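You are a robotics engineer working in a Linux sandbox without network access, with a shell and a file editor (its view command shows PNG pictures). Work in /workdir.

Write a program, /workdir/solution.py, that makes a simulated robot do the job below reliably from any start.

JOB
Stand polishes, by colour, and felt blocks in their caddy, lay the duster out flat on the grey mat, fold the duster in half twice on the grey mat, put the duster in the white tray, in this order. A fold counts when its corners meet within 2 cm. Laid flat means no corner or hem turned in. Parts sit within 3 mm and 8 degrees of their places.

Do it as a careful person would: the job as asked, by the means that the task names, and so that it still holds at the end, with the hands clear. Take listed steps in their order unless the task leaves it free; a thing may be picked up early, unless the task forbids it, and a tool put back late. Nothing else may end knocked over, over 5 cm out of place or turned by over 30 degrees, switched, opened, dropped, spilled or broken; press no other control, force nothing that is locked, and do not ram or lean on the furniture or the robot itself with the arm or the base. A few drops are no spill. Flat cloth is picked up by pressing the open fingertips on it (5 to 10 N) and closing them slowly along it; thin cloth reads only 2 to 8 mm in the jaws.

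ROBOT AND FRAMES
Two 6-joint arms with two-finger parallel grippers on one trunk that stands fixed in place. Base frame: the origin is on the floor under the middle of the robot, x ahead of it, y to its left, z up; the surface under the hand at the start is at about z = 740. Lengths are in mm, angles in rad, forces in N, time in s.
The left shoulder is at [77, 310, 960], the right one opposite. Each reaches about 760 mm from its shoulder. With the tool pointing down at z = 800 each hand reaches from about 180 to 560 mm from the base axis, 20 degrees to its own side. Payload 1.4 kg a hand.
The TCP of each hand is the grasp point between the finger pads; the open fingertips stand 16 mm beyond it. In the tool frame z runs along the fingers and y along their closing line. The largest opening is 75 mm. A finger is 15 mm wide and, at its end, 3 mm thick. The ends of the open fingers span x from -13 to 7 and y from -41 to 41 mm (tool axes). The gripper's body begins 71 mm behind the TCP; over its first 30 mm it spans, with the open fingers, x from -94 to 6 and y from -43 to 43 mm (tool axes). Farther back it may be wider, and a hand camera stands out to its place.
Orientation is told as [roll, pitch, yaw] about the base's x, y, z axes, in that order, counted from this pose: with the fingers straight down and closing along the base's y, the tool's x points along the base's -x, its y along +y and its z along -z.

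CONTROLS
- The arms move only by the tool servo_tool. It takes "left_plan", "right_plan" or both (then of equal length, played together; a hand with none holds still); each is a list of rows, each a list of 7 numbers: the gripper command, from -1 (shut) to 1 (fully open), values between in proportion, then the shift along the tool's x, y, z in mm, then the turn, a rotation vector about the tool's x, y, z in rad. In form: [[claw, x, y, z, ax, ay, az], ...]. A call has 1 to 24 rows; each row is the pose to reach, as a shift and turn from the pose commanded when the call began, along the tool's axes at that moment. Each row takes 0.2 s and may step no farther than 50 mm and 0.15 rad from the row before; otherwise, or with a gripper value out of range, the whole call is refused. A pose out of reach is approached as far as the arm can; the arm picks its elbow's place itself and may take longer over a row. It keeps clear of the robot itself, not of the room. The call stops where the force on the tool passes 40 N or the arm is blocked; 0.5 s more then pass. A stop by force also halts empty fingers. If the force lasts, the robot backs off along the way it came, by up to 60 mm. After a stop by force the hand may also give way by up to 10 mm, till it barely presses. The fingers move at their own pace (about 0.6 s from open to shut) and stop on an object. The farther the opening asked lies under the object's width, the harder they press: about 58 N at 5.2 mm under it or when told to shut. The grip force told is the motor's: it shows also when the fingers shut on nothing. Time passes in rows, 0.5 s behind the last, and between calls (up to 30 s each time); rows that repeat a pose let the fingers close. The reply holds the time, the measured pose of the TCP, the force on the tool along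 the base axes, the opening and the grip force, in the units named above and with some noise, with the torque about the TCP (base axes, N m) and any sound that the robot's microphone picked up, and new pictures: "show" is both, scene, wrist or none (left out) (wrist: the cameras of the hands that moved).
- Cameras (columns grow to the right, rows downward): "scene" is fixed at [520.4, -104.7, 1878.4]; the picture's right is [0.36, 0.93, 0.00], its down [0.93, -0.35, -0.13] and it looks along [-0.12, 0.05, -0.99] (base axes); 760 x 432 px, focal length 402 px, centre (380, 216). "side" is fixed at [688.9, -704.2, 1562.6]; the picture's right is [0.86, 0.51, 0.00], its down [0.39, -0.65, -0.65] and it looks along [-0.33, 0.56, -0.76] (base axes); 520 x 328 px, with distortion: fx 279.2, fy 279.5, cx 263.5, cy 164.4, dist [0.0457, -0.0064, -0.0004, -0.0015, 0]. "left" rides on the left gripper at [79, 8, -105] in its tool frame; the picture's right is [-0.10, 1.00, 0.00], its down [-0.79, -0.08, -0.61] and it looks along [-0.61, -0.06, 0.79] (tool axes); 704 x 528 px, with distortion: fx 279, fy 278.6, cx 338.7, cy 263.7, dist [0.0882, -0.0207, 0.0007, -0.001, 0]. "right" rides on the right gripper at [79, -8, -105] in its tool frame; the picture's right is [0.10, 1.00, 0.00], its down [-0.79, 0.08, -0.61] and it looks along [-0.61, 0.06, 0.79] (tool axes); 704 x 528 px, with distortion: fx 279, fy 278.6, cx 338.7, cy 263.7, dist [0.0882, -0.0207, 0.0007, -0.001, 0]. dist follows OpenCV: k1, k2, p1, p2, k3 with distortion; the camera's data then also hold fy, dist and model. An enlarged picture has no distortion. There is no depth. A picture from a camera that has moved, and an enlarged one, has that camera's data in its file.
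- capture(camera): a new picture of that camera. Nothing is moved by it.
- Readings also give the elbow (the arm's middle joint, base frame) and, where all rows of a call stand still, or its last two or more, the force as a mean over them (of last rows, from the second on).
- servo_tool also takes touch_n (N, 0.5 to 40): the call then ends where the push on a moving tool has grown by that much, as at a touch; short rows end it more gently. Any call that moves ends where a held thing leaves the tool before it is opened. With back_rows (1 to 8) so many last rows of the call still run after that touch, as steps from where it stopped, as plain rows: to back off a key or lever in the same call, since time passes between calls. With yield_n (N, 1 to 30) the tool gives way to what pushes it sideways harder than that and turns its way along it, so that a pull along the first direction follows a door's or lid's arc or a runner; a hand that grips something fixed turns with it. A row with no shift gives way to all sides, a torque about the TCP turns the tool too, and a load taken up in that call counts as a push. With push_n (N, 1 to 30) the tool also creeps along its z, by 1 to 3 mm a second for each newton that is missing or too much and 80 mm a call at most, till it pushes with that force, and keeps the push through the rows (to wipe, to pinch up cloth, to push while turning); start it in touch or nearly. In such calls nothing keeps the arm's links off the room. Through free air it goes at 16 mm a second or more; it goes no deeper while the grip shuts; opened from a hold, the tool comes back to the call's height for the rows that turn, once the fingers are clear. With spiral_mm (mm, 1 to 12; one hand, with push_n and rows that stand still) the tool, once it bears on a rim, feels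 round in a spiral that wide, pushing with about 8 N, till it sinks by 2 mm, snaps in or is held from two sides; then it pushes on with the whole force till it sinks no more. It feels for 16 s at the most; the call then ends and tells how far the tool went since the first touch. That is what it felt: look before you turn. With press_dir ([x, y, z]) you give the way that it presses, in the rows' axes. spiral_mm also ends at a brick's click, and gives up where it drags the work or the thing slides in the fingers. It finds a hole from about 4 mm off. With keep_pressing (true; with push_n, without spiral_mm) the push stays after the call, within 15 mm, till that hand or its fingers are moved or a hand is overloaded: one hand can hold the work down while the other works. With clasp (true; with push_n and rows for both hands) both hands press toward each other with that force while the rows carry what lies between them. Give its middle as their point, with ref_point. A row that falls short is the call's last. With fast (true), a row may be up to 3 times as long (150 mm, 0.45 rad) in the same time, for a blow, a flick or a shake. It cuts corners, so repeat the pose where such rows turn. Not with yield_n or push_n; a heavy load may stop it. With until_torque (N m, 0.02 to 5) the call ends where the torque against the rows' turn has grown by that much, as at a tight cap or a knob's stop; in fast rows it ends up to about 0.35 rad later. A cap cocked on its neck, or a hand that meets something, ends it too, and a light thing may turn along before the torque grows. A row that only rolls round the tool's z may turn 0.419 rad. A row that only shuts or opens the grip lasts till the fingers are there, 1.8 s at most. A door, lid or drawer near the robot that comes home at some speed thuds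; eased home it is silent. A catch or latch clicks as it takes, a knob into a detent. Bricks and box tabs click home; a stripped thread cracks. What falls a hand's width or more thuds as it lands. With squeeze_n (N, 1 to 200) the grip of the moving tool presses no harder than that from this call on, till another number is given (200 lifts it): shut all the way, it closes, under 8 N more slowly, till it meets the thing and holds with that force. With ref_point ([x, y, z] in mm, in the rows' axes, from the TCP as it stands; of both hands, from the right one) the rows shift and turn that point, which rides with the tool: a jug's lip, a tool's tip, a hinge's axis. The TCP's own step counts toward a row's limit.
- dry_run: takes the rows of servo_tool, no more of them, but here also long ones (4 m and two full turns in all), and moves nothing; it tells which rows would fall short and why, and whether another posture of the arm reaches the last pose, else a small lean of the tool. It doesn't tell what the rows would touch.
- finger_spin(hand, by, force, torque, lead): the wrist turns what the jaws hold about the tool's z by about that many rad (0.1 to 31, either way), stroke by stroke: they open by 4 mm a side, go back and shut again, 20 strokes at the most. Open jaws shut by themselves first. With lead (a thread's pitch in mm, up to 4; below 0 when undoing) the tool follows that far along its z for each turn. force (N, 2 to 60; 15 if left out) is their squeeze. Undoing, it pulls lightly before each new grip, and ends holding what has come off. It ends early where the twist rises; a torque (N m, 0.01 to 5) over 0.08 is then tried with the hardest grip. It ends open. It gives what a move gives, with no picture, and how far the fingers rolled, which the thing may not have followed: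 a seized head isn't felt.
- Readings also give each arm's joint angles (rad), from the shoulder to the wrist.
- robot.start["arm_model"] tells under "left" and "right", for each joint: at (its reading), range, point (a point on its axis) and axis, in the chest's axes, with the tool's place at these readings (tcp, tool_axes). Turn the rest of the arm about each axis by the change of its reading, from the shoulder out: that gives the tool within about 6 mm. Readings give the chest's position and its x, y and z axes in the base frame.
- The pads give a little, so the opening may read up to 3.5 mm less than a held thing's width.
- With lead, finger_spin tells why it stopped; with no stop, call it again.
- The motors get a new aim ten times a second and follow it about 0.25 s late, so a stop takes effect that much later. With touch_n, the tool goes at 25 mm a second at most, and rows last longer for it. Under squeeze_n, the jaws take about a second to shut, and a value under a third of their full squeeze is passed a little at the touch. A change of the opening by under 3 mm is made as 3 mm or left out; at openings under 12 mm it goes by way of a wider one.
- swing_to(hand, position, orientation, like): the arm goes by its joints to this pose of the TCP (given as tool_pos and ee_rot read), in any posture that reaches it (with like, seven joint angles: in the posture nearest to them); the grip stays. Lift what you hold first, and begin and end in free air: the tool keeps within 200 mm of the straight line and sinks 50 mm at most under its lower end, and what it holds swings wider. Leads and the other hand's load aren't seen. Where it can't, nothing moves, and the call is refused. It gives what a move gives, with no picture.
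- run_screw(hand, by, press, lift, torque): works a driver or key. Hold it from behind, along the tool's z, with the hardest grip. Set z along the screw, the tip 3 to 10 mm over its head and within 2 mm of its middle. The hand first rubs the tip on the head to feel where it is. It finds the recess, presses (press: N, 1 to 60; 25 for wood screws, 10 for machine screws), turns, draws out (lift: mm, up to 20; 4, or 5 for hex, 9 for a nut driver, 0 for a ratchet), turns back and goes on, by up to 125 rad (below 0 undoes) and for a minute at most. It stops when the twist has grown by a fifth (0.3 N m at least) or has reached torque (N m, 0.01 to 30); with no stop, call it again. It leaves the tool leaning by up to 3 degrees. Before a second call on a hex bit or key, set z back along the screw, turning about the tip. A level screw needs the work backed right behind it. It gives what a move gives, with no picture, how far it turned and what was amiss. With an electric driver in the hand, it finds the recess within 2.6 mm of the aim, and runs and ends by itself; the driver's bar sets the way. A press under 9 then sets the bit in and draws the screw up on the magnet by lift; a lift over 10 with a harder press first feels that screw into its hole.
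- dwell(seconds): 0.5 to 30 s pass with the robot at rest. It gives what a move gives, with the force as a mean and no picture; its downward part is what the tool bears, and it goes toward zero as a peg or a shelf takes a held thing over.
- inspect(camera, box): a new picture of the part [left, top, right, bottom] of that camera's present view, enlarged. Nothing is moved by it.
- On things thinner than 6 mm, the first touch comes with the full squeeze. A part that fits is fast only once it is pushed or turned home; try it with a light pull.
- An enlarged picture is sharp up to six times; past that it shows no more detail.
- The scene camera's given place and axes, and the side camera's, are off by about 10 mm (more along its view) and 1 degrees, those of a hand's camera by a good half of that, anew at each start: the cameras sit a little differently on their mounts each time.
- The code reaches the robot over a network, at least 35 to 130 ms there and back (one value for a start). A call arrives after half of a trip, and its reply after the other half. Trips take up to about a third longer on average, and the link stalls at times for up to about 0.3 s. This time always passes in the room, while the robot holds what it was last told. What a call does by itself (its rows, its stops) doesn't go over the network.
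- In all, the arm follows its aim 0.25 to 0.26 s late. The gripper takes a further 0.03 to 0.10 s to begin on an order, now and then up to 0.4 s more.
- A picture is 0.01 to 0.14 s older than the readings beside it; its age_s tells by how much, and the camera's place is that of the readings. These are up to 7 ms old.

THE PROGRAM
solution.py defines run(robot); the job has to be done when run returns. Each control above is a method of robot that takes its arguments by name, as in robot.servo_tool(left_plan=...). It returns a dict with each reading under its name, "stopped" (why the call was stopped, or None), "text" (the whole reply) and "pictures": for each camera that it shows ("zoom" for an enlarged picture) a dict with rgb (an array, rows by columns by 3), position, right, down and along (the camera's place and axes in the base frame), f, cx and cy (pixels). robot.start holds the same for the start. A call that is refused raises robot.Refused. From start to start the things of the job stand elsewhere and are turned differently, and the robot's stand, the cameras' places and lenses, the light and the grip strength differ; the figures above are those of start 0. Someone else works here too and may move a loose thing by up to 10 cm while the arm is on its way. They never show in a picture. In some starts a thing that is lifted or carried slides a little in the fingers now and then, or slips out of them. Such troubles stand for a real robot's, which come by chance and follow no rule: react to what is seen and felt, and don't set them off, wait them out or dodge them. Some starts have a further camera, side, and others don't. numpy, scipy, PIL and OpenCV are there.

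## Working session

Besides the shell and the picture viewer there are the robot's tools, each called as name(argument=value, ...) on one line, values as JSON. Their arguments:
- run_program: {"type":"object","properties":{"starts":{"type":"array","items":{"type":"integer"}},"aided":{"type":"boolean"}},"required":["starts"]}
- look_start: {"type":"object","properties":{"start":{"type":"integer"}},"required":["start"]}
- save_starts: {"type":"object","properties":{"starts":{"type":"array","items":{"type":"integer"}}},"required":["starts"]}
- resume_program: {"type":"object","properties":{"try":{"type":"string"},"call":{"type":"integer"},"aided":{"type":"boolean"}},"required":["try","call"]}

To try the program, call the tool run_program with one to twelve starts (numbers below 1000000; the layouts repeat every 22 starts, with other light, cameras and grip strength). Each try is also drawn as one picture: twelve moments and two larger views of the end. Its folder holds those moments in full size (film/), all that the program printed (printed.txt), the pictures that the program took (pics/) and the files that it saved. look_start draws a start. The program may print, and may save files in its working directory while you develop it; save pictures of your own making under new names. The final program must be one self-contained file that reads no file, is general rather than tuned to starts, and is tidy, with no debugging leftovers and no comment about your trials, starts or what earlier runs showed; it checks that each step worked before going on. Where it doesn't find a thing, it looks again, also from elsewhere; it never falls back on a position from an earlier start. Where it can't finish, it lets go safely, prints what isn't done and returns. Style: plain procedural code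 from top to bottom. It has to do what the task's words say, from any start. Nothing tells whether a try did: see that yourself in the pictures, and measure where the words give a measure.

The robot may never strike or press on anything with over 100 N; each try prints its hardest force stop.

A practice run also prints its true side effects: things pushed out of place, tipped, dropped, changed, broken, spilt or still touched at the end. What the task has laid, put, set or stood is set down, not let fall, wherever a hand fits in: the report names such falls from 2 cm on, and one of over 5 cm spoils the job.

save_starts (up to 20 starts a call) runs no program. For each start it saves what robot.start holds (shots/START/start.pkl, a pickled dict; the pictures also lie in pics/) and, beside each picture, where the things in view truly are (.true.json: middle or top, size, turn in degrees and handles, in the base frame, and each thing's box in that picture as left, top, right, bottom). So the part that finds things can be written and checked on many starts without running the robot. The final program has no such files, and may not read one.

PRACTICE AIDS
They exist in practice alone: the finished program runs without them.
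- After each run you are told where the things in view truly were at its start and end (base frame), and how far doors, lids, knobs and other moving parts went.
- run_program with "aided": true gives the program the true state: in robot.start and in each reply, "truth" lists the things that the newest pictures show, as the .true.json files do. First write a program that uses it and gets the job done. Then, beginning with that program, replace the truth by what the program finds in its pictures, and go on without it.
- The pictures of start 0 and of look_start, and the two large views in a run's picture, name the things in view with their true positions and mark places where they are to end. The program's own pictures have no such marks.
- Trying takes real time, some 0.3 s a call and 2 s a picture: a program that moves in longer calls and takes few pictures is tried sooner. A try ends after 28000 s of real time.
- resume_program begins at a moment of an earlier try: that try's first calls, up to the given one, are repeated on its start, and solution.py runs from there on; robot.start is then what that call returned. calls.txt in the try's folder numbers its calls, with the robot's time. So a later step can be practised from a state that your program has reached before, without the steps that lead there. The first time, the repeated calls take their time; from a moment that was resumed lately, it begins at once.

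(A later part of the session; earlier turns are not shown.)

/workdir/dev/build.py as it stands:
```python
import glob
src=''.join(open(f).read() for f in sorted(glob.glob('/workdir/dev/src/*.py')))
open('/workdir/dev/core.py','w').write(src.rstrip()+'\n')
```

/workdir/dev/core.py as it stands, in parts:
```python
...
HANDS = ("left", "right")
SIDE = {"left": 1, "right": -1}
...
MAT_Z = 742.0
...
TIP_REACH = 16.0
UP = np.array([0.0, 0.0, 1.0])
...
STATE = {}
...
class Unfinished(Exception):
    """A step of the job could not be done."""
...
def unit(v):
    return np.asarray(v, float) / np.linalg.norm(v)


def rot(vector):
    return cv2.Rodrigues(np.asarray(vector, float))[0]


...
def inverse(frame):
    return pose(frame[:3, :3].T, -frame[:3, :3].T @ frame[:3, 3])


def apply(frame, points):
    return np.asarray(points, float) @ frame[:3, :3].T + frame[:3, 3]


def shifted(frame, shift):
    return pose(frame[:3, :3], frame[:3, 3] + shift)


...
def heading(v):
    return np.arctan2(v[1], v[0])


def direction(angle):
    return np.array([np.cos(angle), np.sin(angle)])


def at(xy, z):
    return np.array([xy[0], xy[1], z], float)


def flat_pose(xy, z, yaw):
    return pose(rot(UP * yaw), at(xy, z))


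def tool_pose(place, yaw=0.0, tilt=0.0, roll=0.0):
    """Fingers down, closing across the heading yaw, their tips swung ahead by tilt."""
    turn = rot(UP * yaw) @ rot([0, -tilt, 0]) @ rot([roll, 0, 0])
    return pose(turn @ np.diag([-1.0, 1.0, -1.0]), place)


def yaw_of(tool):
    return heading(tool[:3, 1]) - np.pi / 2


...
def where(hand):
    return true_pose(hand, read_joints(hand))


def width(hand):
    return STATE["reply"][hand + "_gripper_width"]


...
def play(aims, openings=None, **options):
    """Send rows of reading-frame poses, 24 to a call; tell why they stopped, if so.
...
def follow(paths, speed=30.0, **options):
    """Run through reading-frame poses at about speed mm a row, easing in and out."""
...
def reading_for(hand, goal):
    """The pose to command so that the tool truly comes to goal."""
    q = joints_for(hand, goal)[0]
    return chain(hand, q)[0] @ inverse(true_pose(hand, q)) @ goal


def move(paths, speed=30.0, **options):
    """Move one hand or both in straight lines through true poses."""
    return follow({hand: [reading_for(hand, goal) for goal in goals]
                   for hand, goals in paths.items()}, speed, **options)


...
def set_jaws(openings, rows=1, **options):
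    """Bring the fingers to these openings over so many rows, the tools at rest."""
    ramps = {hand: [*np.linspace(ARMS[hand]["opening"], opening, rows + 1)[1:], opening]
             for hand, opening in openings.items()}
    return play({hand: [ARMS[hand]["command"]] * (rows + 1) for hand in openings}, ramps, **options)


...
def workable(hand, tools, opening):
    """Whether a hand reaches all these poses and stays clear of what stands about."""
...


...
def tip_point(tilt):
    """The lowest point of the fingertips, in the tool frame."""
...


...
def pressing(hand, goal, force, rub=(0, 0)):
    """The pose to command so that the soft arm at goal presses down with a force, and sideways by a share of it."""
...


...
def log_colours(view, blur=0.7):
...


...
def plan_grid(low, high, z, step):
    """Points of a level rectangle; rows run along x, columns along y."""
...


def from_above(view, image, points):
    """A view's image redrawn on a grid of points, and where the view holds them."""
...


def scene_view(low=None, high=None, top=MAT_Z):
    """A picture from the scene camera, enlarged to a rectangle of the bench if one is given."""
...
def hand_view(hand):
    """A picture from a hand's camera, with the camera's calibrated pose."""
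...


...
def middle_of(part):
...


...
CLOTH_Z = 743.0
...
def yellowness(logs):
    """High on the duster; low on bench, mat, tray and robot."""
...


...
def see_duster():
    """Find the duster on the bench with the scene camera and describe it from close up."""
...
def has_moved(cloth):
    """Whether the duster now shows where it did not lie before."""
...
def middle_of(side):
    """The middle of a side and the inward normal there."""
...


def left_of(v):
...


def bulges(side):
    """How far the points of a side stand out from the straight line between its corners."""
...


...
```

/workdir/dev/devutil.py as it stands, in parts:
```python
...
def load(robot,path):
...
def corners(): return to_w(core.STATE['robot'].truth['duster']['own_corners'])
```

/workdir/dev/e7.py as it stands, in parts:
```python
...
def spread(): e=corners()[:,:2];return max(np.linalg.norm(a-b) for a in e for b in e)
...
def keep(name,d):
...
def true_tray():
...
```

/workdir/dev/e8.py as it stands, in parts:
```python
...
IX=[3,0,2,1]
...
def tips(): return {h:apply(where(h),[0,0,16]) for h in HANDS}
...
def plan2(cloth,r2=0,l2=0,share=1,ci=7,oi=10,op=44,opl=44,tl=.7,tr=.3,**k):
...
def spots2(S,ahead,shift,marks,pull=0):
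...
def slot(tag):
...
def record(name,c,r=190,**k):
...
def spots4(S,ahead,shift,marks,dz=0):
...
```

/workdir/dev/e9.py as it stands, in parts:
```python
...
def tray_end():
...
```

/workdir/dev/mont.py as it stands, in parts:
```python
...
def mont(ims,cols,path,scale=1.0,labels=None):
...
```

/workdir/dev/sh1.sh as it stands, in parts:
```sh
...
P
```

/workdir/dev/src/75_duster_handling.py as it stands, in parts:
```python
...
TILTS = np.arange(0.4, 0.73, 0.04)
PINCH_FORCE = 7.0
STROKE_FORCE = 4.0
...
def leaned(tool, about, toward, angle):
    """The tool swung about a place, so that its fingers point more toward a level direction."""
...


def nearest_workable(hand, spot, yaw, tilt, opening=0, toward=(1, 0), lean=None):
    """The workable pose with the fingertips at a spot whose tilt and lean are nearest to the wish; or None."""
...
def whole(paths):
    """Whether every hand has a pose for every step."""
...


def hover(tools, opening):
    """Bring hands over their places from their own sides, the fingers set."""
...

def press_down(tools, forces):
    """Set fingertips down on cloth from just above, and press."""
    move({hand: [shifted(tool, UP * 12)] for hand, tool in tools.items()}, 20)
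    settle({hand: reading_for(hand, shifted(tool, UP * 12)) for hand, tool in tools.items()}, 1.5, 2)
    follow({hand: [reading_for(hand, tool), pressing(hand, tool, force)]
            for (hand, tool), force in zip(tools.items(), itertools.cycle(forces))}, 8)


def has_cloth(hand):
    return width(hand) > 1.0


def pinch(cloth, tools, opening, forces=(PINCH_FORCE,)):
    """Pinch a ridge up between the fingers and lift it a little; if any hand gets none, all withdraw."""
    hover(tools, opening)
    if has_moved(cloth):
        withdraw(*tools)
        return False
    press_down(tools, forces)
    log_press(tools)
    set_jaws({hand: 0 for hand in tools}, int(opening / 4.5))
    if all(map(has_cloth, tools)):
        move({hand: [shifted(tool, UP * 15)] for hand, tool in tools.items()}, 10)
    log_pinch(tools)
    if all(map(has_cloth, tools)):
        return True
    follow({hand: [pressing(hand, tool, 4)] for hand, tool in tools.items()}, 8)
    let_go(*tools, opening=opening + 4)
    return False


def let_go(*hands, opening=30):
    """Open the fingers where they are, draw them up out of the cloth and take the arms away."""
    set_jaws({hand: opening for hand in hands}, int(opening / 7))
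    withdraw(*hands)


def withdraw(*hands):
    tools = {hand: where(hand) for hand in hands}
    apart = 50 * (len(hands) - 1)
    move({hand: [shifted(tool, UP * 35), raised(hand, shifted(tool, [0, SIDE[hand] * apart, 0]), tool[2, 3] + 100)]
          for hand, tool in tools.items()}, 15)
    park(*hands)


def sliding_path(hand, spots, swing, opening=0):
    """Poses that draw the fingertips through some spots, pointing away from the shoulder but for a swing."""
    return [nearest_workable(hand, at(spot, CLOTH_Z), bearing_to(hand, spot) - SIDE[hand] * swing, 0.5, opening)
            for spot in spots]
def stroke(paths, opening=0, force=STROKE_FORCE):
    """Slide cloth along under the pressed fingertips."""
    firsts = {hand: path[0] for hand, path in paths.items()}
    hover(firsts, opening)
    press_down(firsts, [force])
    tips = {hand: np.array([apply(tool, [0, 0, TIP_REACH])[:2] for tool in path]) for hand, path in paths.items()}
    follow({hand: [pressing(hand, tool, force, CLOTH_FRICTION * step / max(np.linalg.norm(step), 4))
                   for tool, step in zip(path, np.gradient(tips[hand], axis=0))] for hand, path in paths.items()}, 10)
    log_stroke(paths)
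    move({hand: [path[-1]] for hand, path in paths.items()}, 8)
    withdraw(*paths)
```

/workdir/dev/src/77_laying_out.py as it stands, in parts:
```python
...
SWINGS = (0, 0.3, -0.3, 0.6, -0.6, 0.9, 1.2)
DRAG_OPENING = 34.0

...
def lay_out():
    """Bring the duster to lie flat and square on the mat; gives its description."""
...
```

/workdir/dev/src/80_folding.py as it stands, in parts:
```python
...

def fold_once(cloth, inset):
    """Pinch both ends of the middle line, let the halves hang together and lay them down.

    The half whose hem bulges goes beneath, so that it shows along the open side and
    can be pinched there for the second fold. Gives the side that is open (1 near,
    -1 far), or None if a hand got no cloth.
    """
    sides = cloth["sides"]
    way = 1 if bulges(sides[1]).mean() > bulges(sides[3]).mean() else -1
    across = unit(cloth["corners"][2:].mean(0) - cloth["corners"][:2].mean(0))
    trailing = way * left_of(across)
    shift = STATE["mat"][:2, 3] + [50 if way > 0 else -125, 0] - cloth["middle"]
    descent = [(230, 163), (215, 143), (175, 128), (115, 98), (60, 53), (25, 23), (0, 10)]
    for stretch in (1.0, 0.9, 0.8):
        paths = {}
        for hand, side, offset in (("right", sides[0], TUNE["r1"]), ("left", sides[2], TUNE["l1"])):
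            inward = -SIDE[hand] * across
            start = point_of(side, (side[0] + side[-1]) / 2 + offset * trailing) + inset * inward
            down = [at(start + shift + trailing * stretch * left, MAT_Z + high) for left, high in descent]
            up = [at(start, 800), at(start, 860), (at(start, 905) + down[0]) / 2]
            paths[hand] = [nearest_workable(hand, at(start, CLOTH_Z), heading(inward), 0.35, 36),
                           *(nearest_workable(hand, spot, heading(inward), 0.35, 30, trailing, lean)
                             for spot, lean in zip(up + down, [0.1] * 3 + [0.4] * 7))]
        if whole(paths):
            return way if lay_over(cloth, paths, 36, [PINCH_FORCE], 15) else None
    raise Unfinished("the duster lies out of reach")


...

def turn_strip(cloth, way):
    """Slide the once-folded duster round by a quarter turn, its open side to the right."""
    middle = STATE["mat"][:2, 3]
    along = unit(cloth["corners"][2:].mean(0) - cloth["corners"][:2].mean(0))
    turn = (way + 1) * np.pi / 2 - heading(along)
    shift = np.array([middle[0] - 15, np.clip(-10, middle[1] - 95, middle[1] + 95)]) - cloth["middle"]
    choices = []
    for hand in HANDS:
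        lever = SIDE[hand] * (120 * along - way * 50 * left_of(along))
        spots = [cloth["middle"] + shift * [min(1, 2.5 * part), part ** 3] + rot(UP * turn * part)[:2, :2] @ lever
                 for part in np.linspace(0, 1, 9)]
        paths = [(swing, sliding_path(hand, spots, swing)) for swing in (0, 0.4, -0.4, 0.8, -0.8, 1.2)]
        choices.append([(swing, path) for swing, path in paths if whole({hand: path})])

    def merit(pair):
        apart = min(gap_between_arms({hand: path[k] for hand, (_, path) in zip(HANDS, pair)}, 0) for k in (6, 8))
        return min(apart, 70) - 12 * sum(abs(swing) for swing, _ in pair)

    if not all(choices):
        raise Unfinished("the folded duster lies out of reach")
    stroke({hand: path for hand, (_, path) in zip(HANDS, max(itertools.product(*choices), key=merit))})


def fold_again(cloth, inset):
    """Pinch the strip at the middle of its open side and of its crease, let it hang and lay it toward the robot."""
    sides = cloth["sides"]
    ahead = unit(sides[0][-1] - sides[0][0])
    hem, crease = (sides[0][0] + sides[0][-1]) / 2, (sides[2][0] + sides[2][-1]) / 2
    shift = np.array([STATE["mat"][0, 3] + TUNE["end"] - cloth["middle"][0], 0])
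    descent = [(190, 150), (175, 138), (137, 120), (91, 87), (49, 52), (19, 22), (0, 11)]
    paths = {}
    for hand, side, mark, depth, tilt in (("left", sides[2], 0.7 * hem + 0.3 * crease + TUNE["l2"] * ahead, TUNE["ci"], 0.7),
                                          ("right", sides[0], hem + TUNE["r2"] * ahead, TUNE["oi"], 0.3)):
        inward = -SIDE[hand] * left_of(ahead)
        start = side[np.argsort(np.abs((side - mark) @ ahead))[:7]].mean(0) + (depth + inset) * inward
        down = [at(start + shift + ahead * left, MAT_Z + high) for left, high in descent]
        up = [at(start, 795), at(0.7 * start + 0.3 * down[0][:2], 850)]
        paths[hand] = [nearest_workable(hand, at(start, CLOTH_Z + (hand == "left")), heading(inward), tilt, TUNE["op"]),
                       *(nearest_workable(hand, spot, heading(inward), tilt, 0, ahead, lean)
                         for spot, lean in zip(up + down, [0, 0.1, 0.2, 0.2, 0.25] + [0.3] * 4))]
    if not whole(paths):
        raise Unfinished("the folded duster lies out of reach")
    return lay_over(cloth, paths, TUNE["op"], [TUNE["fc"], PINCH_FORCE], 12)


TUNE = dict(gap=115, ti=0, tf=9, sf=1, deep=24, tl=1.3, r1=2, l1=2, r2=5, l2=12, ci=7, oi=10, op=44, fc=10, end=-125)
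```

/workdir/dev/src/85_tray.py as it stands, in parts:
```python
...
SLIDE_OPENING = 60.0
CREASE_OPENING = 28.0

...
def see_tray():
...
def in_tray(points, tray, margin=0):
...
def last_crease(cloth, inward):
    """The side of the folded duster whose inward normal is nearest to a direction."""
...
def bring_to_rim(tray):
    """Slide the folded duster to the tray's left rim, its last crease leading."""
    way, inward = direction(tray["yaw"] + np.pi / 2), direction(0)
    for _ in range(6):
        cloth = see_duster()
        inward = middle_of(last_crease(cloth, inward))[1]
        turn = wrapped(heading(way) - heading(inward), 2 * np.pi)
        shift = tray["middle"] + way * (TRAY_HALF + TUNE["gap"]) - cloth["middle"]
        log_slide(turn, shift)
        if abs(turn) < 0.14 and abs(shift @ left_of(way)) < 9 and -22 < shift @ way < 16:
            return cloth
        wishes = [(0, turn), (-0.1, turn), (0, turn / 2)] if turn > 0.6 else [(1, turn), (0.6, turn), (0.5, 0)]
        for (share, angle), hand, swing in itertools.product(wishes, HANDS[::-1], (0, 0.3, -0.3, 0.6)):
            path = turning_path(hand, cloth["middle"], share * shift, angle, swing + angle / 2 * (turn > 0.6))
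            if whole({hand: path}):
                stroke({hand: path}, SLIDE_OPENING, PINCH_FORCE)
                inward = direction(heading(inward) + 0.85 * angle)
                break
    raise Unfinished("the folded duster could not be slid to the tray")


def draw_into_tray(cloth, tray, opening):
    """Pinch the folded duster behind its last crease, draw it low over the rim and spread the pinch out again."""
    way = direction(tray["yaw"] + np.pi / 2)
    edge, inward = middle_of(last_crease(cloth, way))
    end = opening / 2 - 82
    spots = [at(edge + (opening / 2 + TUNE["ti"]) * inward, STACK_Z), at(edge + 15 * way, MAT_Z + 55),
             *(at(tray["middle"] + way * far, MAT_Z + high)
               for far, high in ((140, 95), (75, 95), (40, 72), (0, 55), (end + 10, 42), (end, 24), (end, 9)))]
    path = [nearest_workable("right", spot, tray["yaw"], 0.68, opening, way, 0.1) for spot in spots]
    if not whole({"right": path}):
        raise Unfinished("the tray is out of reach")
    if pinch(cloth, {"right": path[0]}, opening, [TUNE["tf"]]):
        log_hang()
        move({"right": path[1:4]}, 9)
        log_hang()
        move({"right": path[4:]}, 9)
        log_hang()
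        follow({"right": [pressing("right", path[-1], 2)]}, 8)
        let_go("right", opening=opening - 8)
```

```bash
cd /workdir/dev; cat > pc1.py <<'P'
from e9 import *
from mont import mont
R=pickle.load(open('/workdir/runs/088_start7/rec.pkl','rb'));print(list(R))
load(None,'/workdir/runs/084_start7/laid.pkl')
ims=[];names=[]
for k in ['p0l','u0l','u0r','u1l','u1r','u2r']:
    r=R[k];v=r['view'];T=r['tool'];tip=apply(T,[7,0,16]);yaw=yaw_of(T)
    g=plan_grid((-50,-180),(110,180),743,1.0);g2=apply(flat_pose(tip[:2],0,yaw),g)
    im,ok=from_above(v,v['rgb'],g2);im=(im*ok[...,None])[::-1,::-1,::-1].copy()
    loc=apply(inverse(flat_pose(tip[:2],0,yaw)),r['true'])
    for p in loc: cv2.circle(im,(int(179-p[1]),int(109-p[0])),2,(255,0,0),-1)
    ims.append(im);names.append(k)
mont(ims,3,'/workdir/out/a.png',1,names)
P
python3 pc1.py; grep -v saved ../runs/088*/dev.txt | cut -d']' -f2- | head
```

```text
['p0r', 'p0l', 'u0r', 'u0l', 'p1r', 'p1l', 'u1r', 'u1l', 'p2r', 'p2l', 'u2r', 'u2l', 'p3r', 'p3l', 'u3r', 'u3l', 'p4r', 'p4l', 'u4r', 'u4l', 'p5r', 'p5l', 'u5r', 'u5l', 'p6r', 'p6l', 'u6r', 'u6l', 'p7r', 'p7l', 'u7r', 'u7l']
 vis-true [1.0, -1.5]
 2 ('r', 'aim', 2, 'roll', np.float64(0.1), 'len', [133, 133], 2.2, 2.2) ('l', 'aim', 2, 'roll', np.float64(-0.3), 'len', [133, 128], 2.0, 2.0)
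 0 ('r', 'aim', -1, 'roll', np.float64(-0.1), 'len', [133, 132], 2.2, 2.2) ('l', 'aim', 1, 'roll', np.float64(-0.4), 'len', [130, 131], 2.2, 2.2)
 -4 ('r', 'aim', -3, 'roll', np.float64(0.1), 'len', [134, 131], 2.2, 2.2) ('l', 'aim', -4, 'roll', np.float64(-0.5), 'len', [135, 131], 2.0, 2.0)
 4 ('r', 'aim', 3, 'roll', np.float64(0.1), 'len', [135, 133], 2.8, 2.0) ('l', 'aim', 5, 'roll', np.float64(-0.3), 'len', [133, 127], 2.8, 2.5)
 9 ('r', 'aim', 8, 'roll', np.float64(-0.2), 'len', [134, 108], 1.7, 1.7) ('l', 'aim', 10, 'roll', np.float64(-0.3), 'len', [119, 148], 2.2, 2.2)
 call 334 servo_tool stopped: stopped in row 7 (right hand): the held thing left the tool; the commanded pose is now the measured one []
 0 ('r', 'aim', 1, 'roll', np.float64(-0.0), 'len', [129, 143], 0.0, 0.0) ('l', 'aim', 1, 'roll', np.float64(-0.3), 'len', [131, 133], 2.2, 2.2)
 -9 ('r', 'aim', -6, 'roll', np.float64(0.1), 'len', [119, 135], 2.8, 2.8) ('l', 'aim', -9, 'roll', np.float64(-0.0), 'len', [144, 116], 3.1, 2.0)
 0 ('r', 'aim', 3, 'roll', np.float64(0.0), 'len', [120, 133], 8.1, 8.1) ('l', 'aim', 0, 'roll', np.float64(0.2), 'len', [132, 129], 2.2, 2.2)
```

View /workdir/out/a.png

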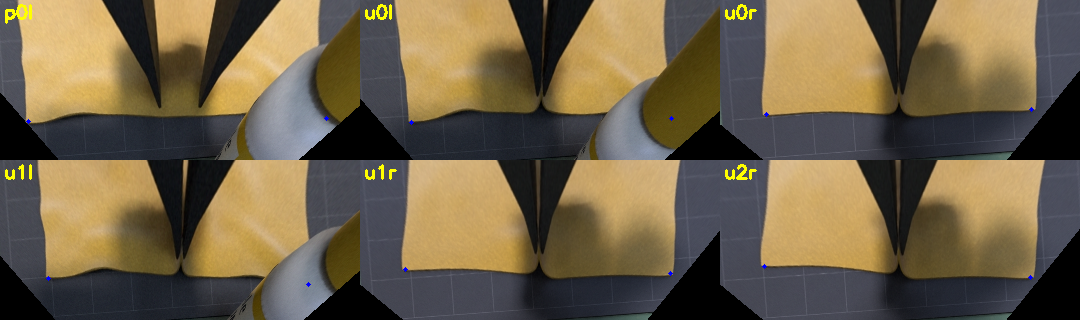

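```bash
cd /workdir/dev; python3 - <<'P'
import re
s=open('src/75_duster_handling.py').read()
a=s.index('def has_cloth');b=s.index('def let_go')
s=s[:a]+'''def has_cloth(hand):
    return width(hand) > 1.0


def take_ridge(tools, opening, forces):
    """Press, shut the fingers slowly while the push eases, and lift the ridge between them a little."""
    press_down(tools, forces)
    shares = np.r_[np.linspace(0, 1, int(opening / 4.5) + 1)[1:], 1, 1]
    play({hand: [pressing(hand, tool, forces[hand] * (1 - 0.6 * share)) for share in shares] for hand, tool in tools.items()},
         {hand: opening * (1 - shares) for hand in tools})
    move({hand: [shifted(tool, UP * 15)] for hand, tool in tools.items()}, 10)


def spread_ridge(tools, opening):
    """Undo a pinch: press lightly, open the fingers along the cloth and lift them off."""
    follow({hand: [pressing(hand, tool, 3)] for hand, tool in tools.items()}, 8)
    set_jaws({hand: opening for hand in tools}, int(opening / 7))
    move({hand: [shifted(tool, UP * 22)] for hand, tool in tools.items()}, 12)


def come_over(cloth, tools, opening):
    """Bring the hands over the duster; withdraw them again if it has moved meanwhile."""
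    hover(tools, opening)
    if has_moved(cloth):
        withdraw(*tools)
        return False
    return True


def pinch(cloth, tools, opening):
    """Pinch the duster up with each hand, trying again where one gets none; else all withdraw."""
    if not come_over(cloth, tools, opening):
        return False
    empty = tools
    for deeper, force in ((0, PINCH_FORCE), (5, 2 * PINCH_FORCE), (9, PINCH_FORCE)):
        empty = {hand: shifted(tools[hand], at(direction(yaw_of(tools[hand])) * deeper, 0)) for hand in empty}
        take_ridge(empty, opening, dict.fromkeys(empty, force))
        log_pinch(empty)
        empty = [hand for hand in tools if not has_cloth(hand)]
        if not empty:
            return True
        spread_ridge({hand: tools[hand] for hand in empty}, opening)
    spread_ridge(tools, opening)
    withdraw(*tools)
    return False


'''+s[b:]
s=s.replace('''    follow({hand: [reading_for(hand, tool), pressing(hand, tool, force)]
            for (hand, tool), force in zip(tools.items(), itertools.cycle(forces))}, 8)''','''    follow({hand: [reading_for(hand, tool), pressing(hand, tool, forces[hand])] for hand, tool in tools.items()}, 8)''')
s=s.replace('press_down(firsts, [force])','press_down(firsts, dict.fromkeys(paths, force))')
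s=s.replace('PINCH_FORCE = 7.0','PINCH_FORCE = 3.5')
open('src/75_duster_handling.py','w').write(s)
s=open('src/77_laying_out.py').read().replace('DRAG_OPENING = 34.0','DRAG_OPENING = 40.0');open('src/77_laying_out.py','w').write(s)

s=open('src/80_folding.py').read()
a=s.index('def fold_once');b=s.index('def turn_strip');c=s.index('def fold_again')
s=s[:a]+'''FOLD_OPENING = 48.0


def spans(view, tool):
    """How far the duster reaches to the left and to the right of fingers that stand on its edge."""
    frame = flat_pose(apply(tool, tip_point(1)), 0, yaw_of(tool))
    plan = from_above(view, yellowness(log_colours(view)), apply(frame, plan_grid((2, -185), (22, 186), CLOTH_Z, 1.0)))[0]
    yellow = plan > max(0.55, 0.5 * np.percentile(plan, 80))
    return np.array([185 - np.median(yellow[:, ::way].argmax(1)) for way in (-1, 1)])


def pinch_middles(cloth, tools, opening, forces):
    """Pinch the middles of two edges, and again where the fingers did not take alike from both sides."""
    if not come_over(cloth, tools, opening):
        return False
    box = cloth["outline"].min(0) - 20, cloth["outline"].max(0) + 20
    before = {hand: spans(cloth["view"], tool) for hand, tool in tools.items()}
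    open_hands = dict(tools)
    for deeper in (4, -6, 8, 0):
        take_ridge(open_hands, opening, forces)
        view = scene_view(*box)
        taken = {hand: before[hand] - spans(view, where(hand)) for hand in open_hands}
        log_taken(cloth, view, taken)
        open_hands = {hand: tool for hand, tool in open_hands.items()
                      if not has_cloth(hand) or np.ptp(taken[hand]) > 12 or abs(taken[hand].sum() - opening) > TUNE["sum"]}
        if not open_hands:
            return True
        spread_ridge(open_hands, opening + 10)
        set_jaws(dict.fromkeys(open_hands, opening))
        view = scene_view(*box)
        for hand, tool in open_hands.items():
            aside = np.clip((spans(view, tool) - before[hand]) @ [0.5, -0.5], -10, 10)
            open_hands[hand] = shifted(tool, rot(UP * yaw_of(tool)) @ [deeper, aside, 0])
    spread_ridge(tools, opening + 10)
    withdraw(*tools)
    return False


def lay_over(cloth, paths, opening, forces, speed):
    if not pinch_middles(cloth, {hand: path[0] for hand, path in paths.items()}, opening, forces):
        return False
    move({hand: path[1:] for hand, path in paths.items()}, speed)
    let_go(*paths)
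    return True


def fold_once(cloth, inset):
    """Pinch both ends of the middle line, let the halves hang together and lay them down.

    The half whose hem bulges goes beneath, so that it shows along the open side and
    can be pinched there for the second fold. Gives the side that is open (1 near,
    -1 far), or None if a hand got no good hold.
    """
    sides = cloth["sides"]
    way = 1 if bulges(sides[1]).mean() > bulges(sides[3]).mean() else -1
    across = unit(cloth["corners"][2:].mean(0) - cloth["corners"][:2].mean(0))
    trailing = way * left_of(across)
    shift = STATE["mat"][:2, 3] + [50 if way > 0 else -125, 0] - cloth["middle"]
    descent = [(230, 163), (215, 143), (175, 128), (115, 98), (60, 53), (25, 23), (0, 10)]
    for stretch in (1.0, 0.9, 0.8):
        paths = {}
        for hand, side in (("right", sides[0]), ("left", sides[2])):
            inward = -SIDE[hand] * across
            start = middle_of(side)[0] + inset * inward
            down = [at(start + shift + trailing * stretch * left, MAT_Z + high) for left, high in descent]
            up = [at(start, 800), at(start, 860), (at(start, 905) + down[0]) / 2]
            paths[hand] = [nearest_workable(hand, at(start, CLOTH_Z), heading(inward), 0.35, FOLD_OPENING),
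                           *(nearest_workable(hand, spot, heading(inward), 0.35, 30, trailing, lean)
                             for spot, lean in zip(up + down, [0.1] * 3 + [0.4] * 7))]
        if whole(paths):
            return way if lay_over(cloth, paths, FOLD_OPENING, dict.fromkeys(HANDS, PINCH_FORCE), 15) else None
    raise Unfinished("the duster lies out of reach")


'''+s[b:c]+'''def fold_again(cloth, inset):
    """Pinch the strip at the middle of its open side and of its crease, let it hang and lay it toward the robot."""
    sides = cloth["sides"]
    ahead = unit(sides[0][-1] - sides[0][0])
    shift = np.array([STATE["mat"][0, 3] - 25 - cloth["middle"][0], 0])
    descent = [(180, 165), (180, 155), (175, 135), (139, 112), (84, 85), (40, 55), (17, 28), (3, 11)]
    paths = {}
    for hand, side, depth, tilt in (("left", sides[2], TUNE["ci"], 0.7), ("right", sides[0], TUNE["oi"], 0.3)):
        inward = -SIDE[hand] * left_of(ahead)
        start = middle_of(side)[0] + (depth + inset) * inward
        down = [at(start + shift + ahead * left, MAT_Z + high) for left, high in descent]
        up = [at(start, 795), at(start + 20 * ahead, 850)]
        paths[hand] = [nearest_workable(hand, at(start, CLOTH_Z + (hand == "left")), heading(inward), tilt, FOLD_OPENING),
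                       *(nearest_workable(hand, spot, heading(inward), tilt, 0, ahead, lean)
                         for spot, lean in zip(up + down, [0, 0.1] + [0.3] * 8))]
    if not whole(paths):
        raise Unfinished("the folded duster lies out of reach")
    return lay_over(cloth, paths, FOLD_OPENING, {"left": TUNE["fl"], "right": TUNE["fr"]}, 12)


TUNE = dict(gap=115, ci=7, oi=10, fl=8, fr=5, sum=10, d=38, gf=6, H=88)
'''
open('src/80_folding.py','w').write(s)

s=open('src/85_tray.py').read()
s=s.replace('stroke({hand: path}, SLIDE_OPENING, PINCH_FORCE)','stroke({hand: path}, SLIDE_OPENING, SLIDE_FORCE)').replace('CREASE_OPENING = 28.0','SLIDE_FORCE = 7.0')
a=s.index('def draw_into_tray')
s=s[:a]+'''def clamp_pose(spot, inward, opening, lean):
    """The right hand's pose that closes along a direction, with the tip of its farther finger at a spot."""
    tool = leaned(tool_pose([0, 0, 0], heading(inward) - np.pi / 2, 0.68), np.zeros(3), inward, lean)
    return shifted(tool, spot - apply(tool, [7, opening / 2, TIP_REACH]))


def clamp_crease(cloth, way):
    """Hold the folded duster down with one finger while the other sweeps its last crease up against it."""
    edge, inward = middle_of(last_crease(cloth, way))
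    openings = np.r_[np.arange(TUNE["d"] + 14, 0, -4.0), 0, 0]
    tools = [clamp_pose(at(edge + TUNE["d"] * inward, MAT_Z + 4), inward, opening, min(0.4, np.arcsin(4 / opening)))
             for opening in np.maximum(openings, 6)]
    if not workable("right", [tools[0], tools[-1]], openings[0]):
        raise Unfinished("the folded duster lies out of reach")
    if not come_over(cloth, {"right": tools[0]}, openings[0]):
        return None
    press_down({"right": tools[0]}, {"right": TUNE["gf"]})
    play({"right": [pressing("right", tool, TUNE["gf"]) for tool in tools]}, {"right": openings})
    move({"right": [shifted(tools[-1], UP * 15)]}, 9)
    log_clamp()
    if has_cloth("right"):
        return tools[-1]
    let_go("right")
    return None


def lift_into_tray(cloth, tray):
    """Carry the folded duster by its last crease over the rim, its open end trailing, and lay it in the tray."""
    way = direction(tray["yaw"] + np.pi / 2)
    grasp = clamp_crease(cloth, way)
    if grasp is None:
        return
    start, top = (grasp[:2, 3] - tray["middle"]) @ way, TUNE["H"]
    marks = [(start + 5, 50, 0.4), (start + 10, top, 0.4), (70, top, 0.4), (25, top - 15, 0.4),
             (-25, 50, 0.4), (-50, 28, 0.4), (-50, 10, 0.2)]
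    spots = [at(tray["middle"] + way * far, MAT_Z + high) for far, high, _ in marks]
    move({"right": [clamp_pose(spot, way, 6, mark[2]) for spot, mark in zip(spots, marks)]}, 9)
    log_clamp()
    openings = np.linspace(0, 38, 8)[1:]
    play({"right": [reading_for("right", clamp_pose(spots[-1], way, opening, 0.2)) for opening in openings]}, {"right": openings})
    withdraw("right")
'''
open('src/85_tray.py','w').write(s)
P
python3 build.py
cat > e10.py <<'P'
from e9 import *
def log_pinch(tools): log('W',[(h[0],width(h)) for h in tools])
def log_taken(cloth,view,taken):
    e=corners();t={h:apply(where(h),[7,0,16]) for h in taken};n=REC['nt']=REC.get('nt',0)+1;tr={}
    for h in taken:
        y=where(h)[:2,1];l=(e[:,:2]-t[h][:2]);k=np.argsort(np.abs(l@left_of(y)))
        tr[h]=sorted(I(l[k[:2]]@y))[::-1] if cloth['area']>7e4 else I(l[IX]@y)
    log('TK',*[(h[0],I(x),width(h),tr[h]) for h,x in taken.items()])
    REC['tk%d'%n]=dict(view=view,before=cloth['view'],true=e,tools={h:where(h) for h in taken},W={h:width(h) for h in taken},taken=taken)
def log_clamp():
    e=tb()[IX];w=direction(true_tray()[1]+np.pi/2);log('CL',I((e-e.mean(0))[:,:2]@np.array([w,left_of(w)]).T),'max %.0f'%spread(),width('right'))
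for f in (log_pinch,log_taken,log_clamp): setattr(core,f.__name__,f)
def step1():
    for n in range(4):
        d=lay_out();keep('laid',d);way=fold_once(d,9+2*n)
        if way: break
    d=see_duster();e=corners()[:,:2];log('F1',way,I([e[0]-e[3],e[1]-e[2]]));keep('fold1',d)
    turn_strip(d,way);d=see_duster();keep('turned',d)
def lab5(variants,op=48,**k):
    for n in range(3):
        d=see_duster();G,S,ax=plan2(d,op=op,opl=op,**k);A=np.array([ax,left_of(ax)]).T;c0=tb()[IX][:,:2]@A
        log('P',op,k,'TB0',I([c0[1]-c0[0],c0[3]-c0[2]]))
        if pinch_middles(d,G,op,{'left':k.get('fl',8),'right':k.get('fr',5)}): break
    else: raise Unfinished('no pinch')
    shift=np.array([STATE['mat'][0,3]-25-d['middle'][0],0])
    move(spots2(S,ax,0*shift,[(0,53,0),(20,108,.1)]),12)
    for n,(lr,ll,drag,dz) in enumerate(variants):
        move(spots4(S,ax,shift,[(150+drag,165,.3,.3)],dz),12)
        if n==0:
            e=tb()[IX];t=tips();v=e-t['right'];log('H len',I(np.linalg.norm(v,axis=1)),'lat',I(v[:,:2]@A[:,1]),'W',width('left'),width('right'))
        move(spots4(S,ax,shift,[(150+drag,155,lr,ll),(145+drag,135,lr,ll),(118+drag*.7,112,lr,ll),(75+drag*.3,85,lr,ll),(40,55,min(lr,1.1),min(ll,1.1)),(17,28,min(lr,.8),min(ll,.8)),(3,11,min(lr,.5),min(ll,.5))],dz),12)
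        record('down%d'%n,d['middle']+shift+ax*75,130,p=(lr,ll,drag,dz));e=corners()[IX]
        log('D',lr,ll,drag,dz,I((e-e.mean(0))[:,:2]@A),'max %.0f'%spread())
        if n<len(variants)-1: move(spots4(S,ax,shift,[(40,70,.3,.3),(110,135,.3,.3)],dz),14)
    let_go(*HANDS);d=see_duster();keep('fold2',d);log('F2 max %.0f'%spread())
def step3():
    tray=see_tray();REC['t0']=true_tray()[0]
    for n in range(3):
        d=bring_to_rim(tray);keep('staged',d);lift_into_tray(d,tray);d=see_duster()
        if in_tray(d['middle'],tray): break
    tray_end()
P
cat > ../solution.py <<'P'
import sys,os; sys.path.insert(0,'/workdir/dev')
from e10 import *
V=[(.3,.3,0,0),(.8,.3,0,10),(.8,.3,30,10),(.5,.3,55,0),(.3,.3,30,0)]
@guarded
def run(robot):
    if robot.start['time_s']>1: load(robot,'/workdir/runs/084_start2/laid.pkl');LIMIT[0]=900;step1();lab5(V[-2:]);step3();return
    k=slot('b94');cal(robot);LIMIT[0]=1200;step1()
    lab5(V,op=[48,40,56][k%3],oi=[10,14][k%2])
    TUNE.update(d=[38,30,46][k%3],H=[88,76][k//3%2]);log('T',TUNE['d'],TUNE['H']);step3()
P
python3 -c "import e10"
```

```text
(no output)
```

resume_program(try="084_start2", call=161, aided=true)

```text
start 2: the program ran to its end; ended at 898 s after 357 calls; force stops 0; side effects: none; picture: runs/093_start2/film.png
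truly, at the start (base frame, mm): polish caddy middle [528.0, 469.0, 757.0], turned -79.0 degrees; coarse polish middle [329.0, 467.0, 786.0], turned -139.0 degrees; medium polish middle [348.0, 402.0, 786.0], turned 11.0 degrees; fine polish middle [424.0, 612.0, 786.0], turned 8.0 degrees; felt block middle [352.0, 632.0, 772.0], turned 163.0 degrees; felt block middle [259.0, 403.0, 772.0], turned 5.0 degrees; duster middle [345.0, -204.0, 741.0], its own corners [[193.0, -43.0, 736.0], [187.0, -345.0, 730.0], [488.0, -359.0, 741.0], [496.0, -57.0, 746.0]], 100% lying open; grey mat top [425.0, 120.0, 742.0], turned -90.0 degrees; white tray top [633.0, -188.0, 744.0], turned -73.0 degrees; tray middle [633.0, -188.0, 752.0], turned -73.0 degrees
truly, at the end (base frame, mm): polish caddy middle [528.0, 469.0, 757.0], turned -79.0 degrees; coarse polish middle [329.0, 467.0, 786.0], turned -139.0 degrees; medium polish middle [348.0, 402.0, 786.0], turned 11.0 degrees; fine polish middle [424.0, 612.0, 786.0], turned 8.0 degrees; felt block middle [352.0, 632.0, 772.0], turned 163.0 degrees; felt block middle [259.0, 403.0, 772.0], turned 5.0 degrees; duster middle [441.0, 113.0, 744.0], its own corners [[294.0, 268.0, 743.0], [295.0, -32.0, 743.0], [578.0, -39.0, 743.0], [579.0, 262.0, 744.0]], 98% lying open; grey mat top [425.0, 120.0, 742.0], turned -90.0 degrees; white tray top [633.0, -188.0, 744.0], turned -73.0 degrees
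```

```bash
cd /workdir/dev; sh sh1.sh 1 5 260 260
```

```text
11:41
== 093_start2
 L [] A 0.973 [301, 298, 294, 298] [1, 2, 3, 2] [2, 14] 1.0
 TK ('r', [17, 16], 2.1, [133, -137]) ('l', [18, 20], 2.3, [129, -127])
 TK ('r', [32, 38], 2.3, [118, -112])
 TK ('r', [54, 15], 3.5, [91, -136])
 TK ('r', [33, 17], 2.3, [117, -134])
 L [] A 0.868 [272, 298, 263, 300] [1, 2, 3, 2] [-3, 15] 0.93
 call 231 servo_tool stopped: None ["left hand out of reach, approached as far as the arm can: row 5 (row 5: the arm would meet the robot's body; short by 12.0 mm and 0.0
 L ['pull'] A 0.953 [294, 299, 284, 299] [0, 2, 4, 2] [6, 13] 1.0
 L ['pull'] A 0.965 [297, 296, 292, 299] [0, 2, 3, 2] [0, 5] 1.0
 call 259 servo_tool stopped: None ["right hand out of reach, approached as far as the arm can: row 4 (row 4: the arm would meet the robot's body; short by 3.0 mm and 0.0
 L ['pull'] A 0.965 [297, 296, 292, 299] [0, 2, 3, 2] [0, 5] 1.0
 TK ('r', [19, 14], 2.5, [131, -133]) ('l', [-38, -40], 0.0, [137, -158])
 TK ('r', [54, 13], 3.2, [86, -131]) ('l', [-38, -40], 0.0, [122, -169])
 TK ('r', [23, 26], 2.9, [126, -114]) ('l', [-38, -40], 0.0, [114, -176])
 TK ('l', [-38, -40], 0.0, [114, -176])
 L [] A 0.900 [259, 297, 291, 298] [1, 1, 3, 2] [-9, -14] 0.95
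 L ['pull'] A 0.949 [293, 295, 287, 301] [1, 2, 3, 2] [2, -7] 1.0
 L ['pull'] A 0.954 [296, 298, 286, 298] [1, 1, 4, 3] [0, -6] 1.0
 L ['pull'] A 0.958 [297, 298, 286, 298] [1, 1, 4, 2] [-1, -7] 1.0
 TK ('r', [17, 12], 2.5, [133, -135]) ('l', [-40, -42], 1.6, [130, -130])
 TK ('r', [56, 12], 6.5, [90, -132]) ('l', [-40, -42], 2.3, [130, -132])
 TK ('r', [18, 25], 2.2, [132, -113]) ('l', [-40, -42], 1.6, [130, -128])
 TK ('l', [-40, -42], 2.2, [124, -125])
 L [] A 0.857 [264, 295, 262, 298] [1, 1, 3, 2] [9, -14] 0.91
 L ['pull'] A 0.905 [292, 280, 281, 299] [1, 1, 3, 2] [21, -10] 0.96
 call 451 servo_tool stopped: None ["left hand out of reach, approached as far as the arm can: row 5 (row 5: the arm would meet the robot's body; short by 4.0 mm and 0.01
 call 452 servo_tool stopped: None ["left hand out of reach, approached as far as the arm can: row 2 (row 2: the arm would meet the robot's body; short by 4.0 mm and 0.03
 L ['pull'] A 0.966 [295, 298, 294, 300] [1, 1, 4, 1] [3, -16] 1.0
 TK ('r', [30, 1], 2.5, [118, -148]) ('l', [18, 198], 3.4, [126, -109])
 TK ('r', [34, 2], 2.5, [112, -148]) ('l', [18, 200], 3.2, [127, -118])
 TK ('r', [35, 0], 2.1, [111, -150]) ('l', [17, 202], 2.7, [128, -132])
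 TK ('r', [42, -1], 2.5, [105, -150]) ('l', [20, 205], 2.3, [128, -133])
 F1 None [[-285, 6], [-283, 7]]
 EXC y);d=see_duster();keep('turned',d)|    ~~~~~~~~~~^^^^^^^|  File "/workdir/dev/core.py", line 1917, in turn_strip|    turn = (way + 1) * np.pi / 2 - heading(along)|  
```

```bash
cd /workdir/dev; cat > pc2.py <<'P'
from e10 import *
from mont import mont
R=pickle.load(open('/workdir/runs/093_start2/rec.pkl','rb'));print(list(R))
ims=[];names=[]
for k in ['tk1','tk2','tk3','tk5','tk9','tk13']:
    r=R[k];v=r['view'];c=r['true'].mean(0)[:2]
    im,ok=from_above(v,v['rgb'],plan_grid(c-200,c+200,743,1.25));ims.append((im*ok[...,None])[...,::-1].copy());names.append(k)
mont(ims,3,'/workdir/out/a.png',1,names)
P
python3 pc2.py
```

```text
['laid', 'nt', 'tk1', 'tk2', 'tk3', 'tk4', 'lag', 'tk5', 'tk6', 'tk7', 'tk8', 'tk9', 'tk10', 'tk11', 'tk12', 'tk13', 'tk14', 'tk15', 'tk16', 'fold1']
```

View /workdir/out/a.png

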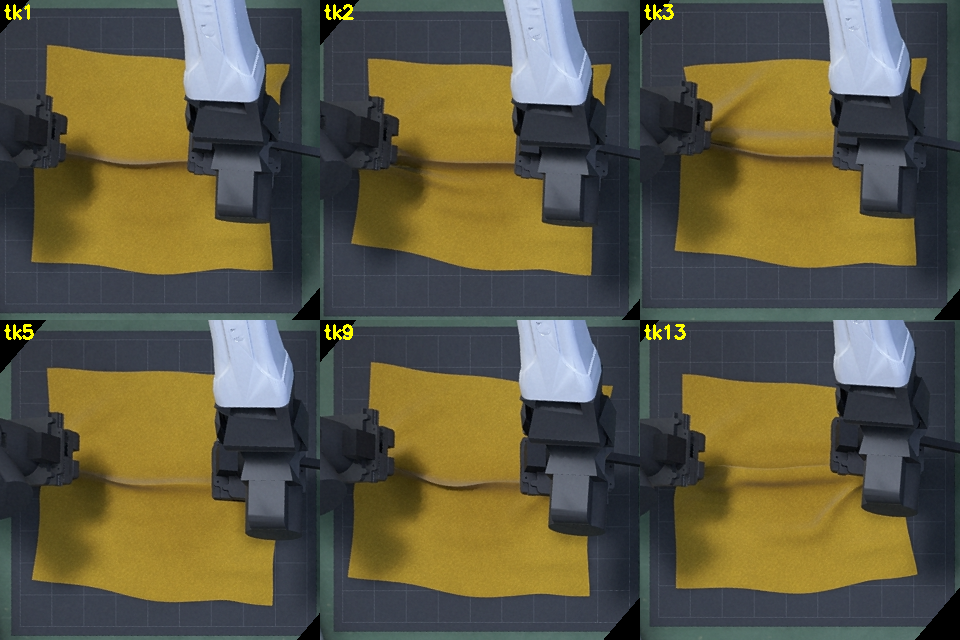

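```bash
cd /workdir/dev; python3 - <<'P'
s=open('src/80_folding.py').read()
a=s.index('def spans');b=s.index('def lay_over')
s=s[:a]+'''def spans(view, tool):
    """How far the duster reaches to the left and to the right of fingers that stand on its edge."""
    frame = flat_pose(apply(tool, tip_point(1)), 0, yaw_of(tool))
    plan = from_above(view, yellowness(log_colours(view)), apply(frame, plan_grid((4, -185), (24, 186), CLOTH_Z, 1.0)))[0]
    bare = plan < max(0.5, 0.5 * np.percentile(plan, 70))
    return np.array([75 + np.median(bare[:, 185 + 75 * way::way].argmax(1)) for way in (1, -1)])


def pinch_middles(cloth, tools, opening, forces, slack):
    """Pinch the middles of two edges; undo it unless each hand took cloth alike from both sides."""
    if not come_over(cloth, tools, opening):
        return False
    log_before(tools)
    take_ridge(tools, opening, forces)
    taken = {hand: spans(cloth["view"], tool) - spans(hand_view(hand), where(hand)) for hand, tool in tools.items()}
    log_taken(cloth, taken)
    if all(has_cloth(hand) and np.ptp(both) < 11 + slack and both.sum() < opening + 7 + slack for hand, both in taken.items()):
        return True
    spread_ridge(tools, opening + 12)
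    withdraw(*tools)
    return False


'''+s[b:]
s=s.replace('def lay_over(cloth, paths, opening, forces, speed):','def lay_over(cloth, paths, opening, forces, slack, speed):').replace('paths.items()}, opening, forces):','paths.items()}, opening, forces, slack):')
s=s.replace('def fold_once(cloth, inset):','def fold_once(cloth, attempt):').replace('start = middle_of(side)[0] + inset * inward','start = middle_of(side)[0] + (9 + 3 * (attempt % 3)) * inward')
s=s.replace('''            return way if lay_over(cloth, paths, FOLD_OPENING, dict.fromkeys(HANDS, PINCH_FORCE), 15) else None''','''            forces = dict.fromkeys(HANDS, PINCH_FORCE + 2 * (attempt % 2))
            return way if lay_over(cloth, paths, FOLD_OPENING, forces, 2 * attempt, 15) else None''')
s=s.replace('def fold_again(cloth, inset):','def fold_again(cloth, attempt):').replace('(depth + inset) * inward','(depth + 2 * attempt) * inward').replace('"right": TUNE["fr"]}, 12)','"right": TUNE["fr"]}, 4 + 3 * attempt, 12)').replace('FOLD_OPENING = 48.0','FOLD_OPENING = 46.0').replace('fl=8, fr=5','fl=9, fr=7')
open('src/80_folding.py','w').write(s)
s=open('src/75_duster_handling.py').read()
s=s.replace('PINCH_FORCE = 3.5','PINCH_FORCE = 5.5').replace('(1 - 0.6 * share)','(1 - 0.35 * share)').replace('pressing(hand, tool, 3) for','XX').replace('[pressing(hand, tool, 3)]','[pressing(hand, tool, PINCH_FORCE)]').replace('(5, 2 * PINCH_FORCE)','(5, PINCH_FORCE + 3)')
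open('src/75_duster_handling.py','w').write(s)
s=open('e10.py').read()
a=s.index('def log_taken');b=s.index('def log_clamp')
s=s[:a]+'''def log_before(tools):
    move({h:[shifted(T,UP*15)] for h,T in tools.items()},20);REC['bv']={h:(hand_view(h),where(h)) for h in tools}
def log_taken(cloth,taken):
    e=tb();t={h:apply(where(h),[7,0,16]) for h in taken};n=REC['nt']=REC.get('nt',0)+1;tr={};vs={h:hand_view(h) for h in taken}
    for h in taken:
        y=where(h)[:2,1];l=(e[:,:2]-t[h][:2]);k=np.argsort(np.abs(l@left_of(y)))
        tr[h]=sorted(I(l[k[:2]]@y))[::-1] if cloth['area']>7e4 else I(l[IX]@y) if h=='right' else ''
    log('TK',*[(h[0],I(x),I(spans(*REC['bv'][h])-spans(vs[h],where(h))),width(h),tr[h]) for h,x in taken.items()])
    REC['tk%d'%n]=dict(views=vs,bv=REC['bv'],before=cloth['view'],true=e,tools={h:where(h) for h in taken},W={h:width(h) for h in taken},taken=taken)
'''+s[b:]
s=s.replace('(log_pinch,log_taken,log_clamp)','(log_pinch,log_taken,log_clamp,log_before)').replace('fold_once(d,9+2*n)','fold_once(d,n)').replace("        if way: break\n    d=see","        if way: break\n    else: raise Unfinished('no pinch 1')\n    d=see").replace("k.get('fl',8),'right':k.get('fr',5)}): break","k.get('fl',9),'right':k.get('fr',7)},4+4*n): break").replace('op=48','op=46')
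open('e10.py','w').write(s)
P
python3 build.py; python3 -c "import e10"; sed -i 's/op=\[48,40,56\]/op=[46,38,54]/; s/LIMIT\[0\]=900/LIMIT[0]=750/' ../solution.py
```

```text
(no output)
```

resume_program(try="084_start2", call=161, aided=true)

```text
start 2: the program ran to its end; ended at 751 s after 260 calls; force stops 2, the hardest at 40 N; side effects: none; picture: runs/094_start2/film.png
truly, at the start (base frame, mm): polish caddy middle [528.0, 469.0, 757.0], turned -79.0 degrees; coarse polish middle [329.0, 467.0, 786.0], turned -139.0 degrees; medium polish middle [348.0, 402.0, 786.0], turned 11.0 degrees; fine polish middle [424.0, 612.0, 786.0], turned 8.0 degrees; felt block middle [352.0, 632.0, 772.0], turned 163.0 degrees; felt block middle [259.0, 403.0, 772.0], turned 5.0 degrees; duster middle [345.0, -204.0, 741.0], its own corners [[193.0, -43.0, 736.0], [187.0, -345.0, 730.0], [488.0, -359.0, 741.0], [496.0, -57.0, 746.0]], 100% lying open; grey mat top [425.0, 120.0, 742.0], turned -90.0 degrees; white tray top [633.0, -188.0, 744.0], turned -73.0 degrees; tray middle [633.0, -188.0, 752.0], turned -73.0 degrees
truly, at the end (base frame, mm): polish caddy middle [528.0, 469.0, 757.0], turned -79.0 degrees; coarse polish middle [329.0, 467.0, 786.0], turned -139.0 degrees; medium polish middle [348.0, 402.0, 786.0], turned 11.0 degrees; fine polish middle [424.0, 612.0, 786.0], turned 8.0 degrees; felt block middle [352.0, 632.0, 772.0], turned 163.0 degrees; felt block middle [259.0, 403.0, 772.0], turned 5.0 degrees; duster middle [443.0, 111.0, 743.0], its own corners [[288.0, 254.0, 743.0], [296.0, -41.0, 743.0], [593.0, -27.0, 743.0], [579.0, 271.0, 746.0]], 100% lying open; grey mat top [425.0, 120.0, 742.0], turned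 -90.0 degrees; white tray top [633.0, -188.0, 744.0], turned -73.0 degrees; tray middle [633.0, -188.0, 752.0], turned -73.0 degrees; small enamel tin middle [720.0, 530.0, 776.0], turned -65.0 degrees; wood stain tin middle [700.0, 650.0, 799.0], turned -105.0 degrees
```

```bash
cd /workdir/dev; sh sh1.sh 1 5 260 260 "out of reach"
```

```text
11:52
== 094_start2
 L [] A 0.973 [301, 298, 294, 298] [1, 2, 3, 2] [2, 14] 1.0
 TK ('r', [75, 71], [5, 8], 2.5, [135, -126]) ('l', [56, 61], [18, 20], 2.7, [130, -129])
 L [] A 0.928 [280, 297, 286, 299] [0, 2, 5, 2] [-1, 10] 0.97
 L ['pull'] A 0.966 [299, 297, 290, 300] [1, 2, 4, 1] [-25, -19] 1.0
 call 209 servo_tool stopped: stopped in row 4 (right hand): the force on the tool passed its limit at 40 N (the readings are from after the stop); the commanded pose is 
 L ['pull'] A 0.966 [293, 299, 296, 299] [0, 2, 2, 1] [10, 1] 1.0
 L ['pull'] A 0.949 [299, 296, 292, 299] [0, 2, 1, 1] [10, 2] 1.0
 TK ('r', [75, 70], [8, 14], 2.7, [132, -135]) ('l', [55, 58], [15, 19], 2.6, [126, -132])
 L [] A 0.913 [277, 299, 285, 295] [1, 1, 1, 1] [5, -2] 0.97
 L ['pull'] A 0.971 [298, 299, 298, 300] [1, 2, 1, 0] [-2, 4] 1.0
 TK ('r', [75, 65], [20, 16], 2.5, [134, -133]) ('l', [78, 70], [22, 2], 3.2, [141, -76])
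 L [] A 0.876 [281, 299, 257, 297] [1, 1, 1, 1] [8, 4] 0.92
 L ['pull'] A 0.886 [281, 300, 258, 301] [1, 1, 1, 1] [7, 3] 0.93
 L ['pull'] A 0.950 [293, 300, 288, 300] [0, 2, 1, 0] [8, 5] 1.0
 L ['pull'] A 0.922 [296, 297, 283, 298] [1, 2, 0, 1] [-22, -28] 0.97
 L ['pull'] A 0.928 [292, 298, 291, 292] [0, 1, 0, 1] [13, -8] 0.96
 W [('l', 1.8)]
 L ['free'] A 0.697 [297, 296, 196, 204] [1, 1, 1, 5] [-7, 19] 0.75
 L ['pull'] A 0.918 [297, 298, 272, 295] [2, 2, 1, 0] [-22, 17] 0.97
 L ['pull'] A 0.924 [297, 297, 276, 294] [0, 1, 1, 1] [3, -7] 0.97
 call 405 servo_tool stopped: stopped in row 3 (left hand): the force on the tool passed its limit at 40 N (the readings are from after the stop); the commanded pose is n
 L ['pull'] A 0.920 [298, 282, 288, 295] [0, 2, 1, 1] [7, -10] 0.97
 EXC ~^^^^^^^^^^^^^^^^^^^^|  File "/workdir/dev/devutil.py", line 13, in f|    if s.t>LIMIT[0]: LIMIT[0]=1e9;raise core.Unfinished('dev time limit')|                     
```

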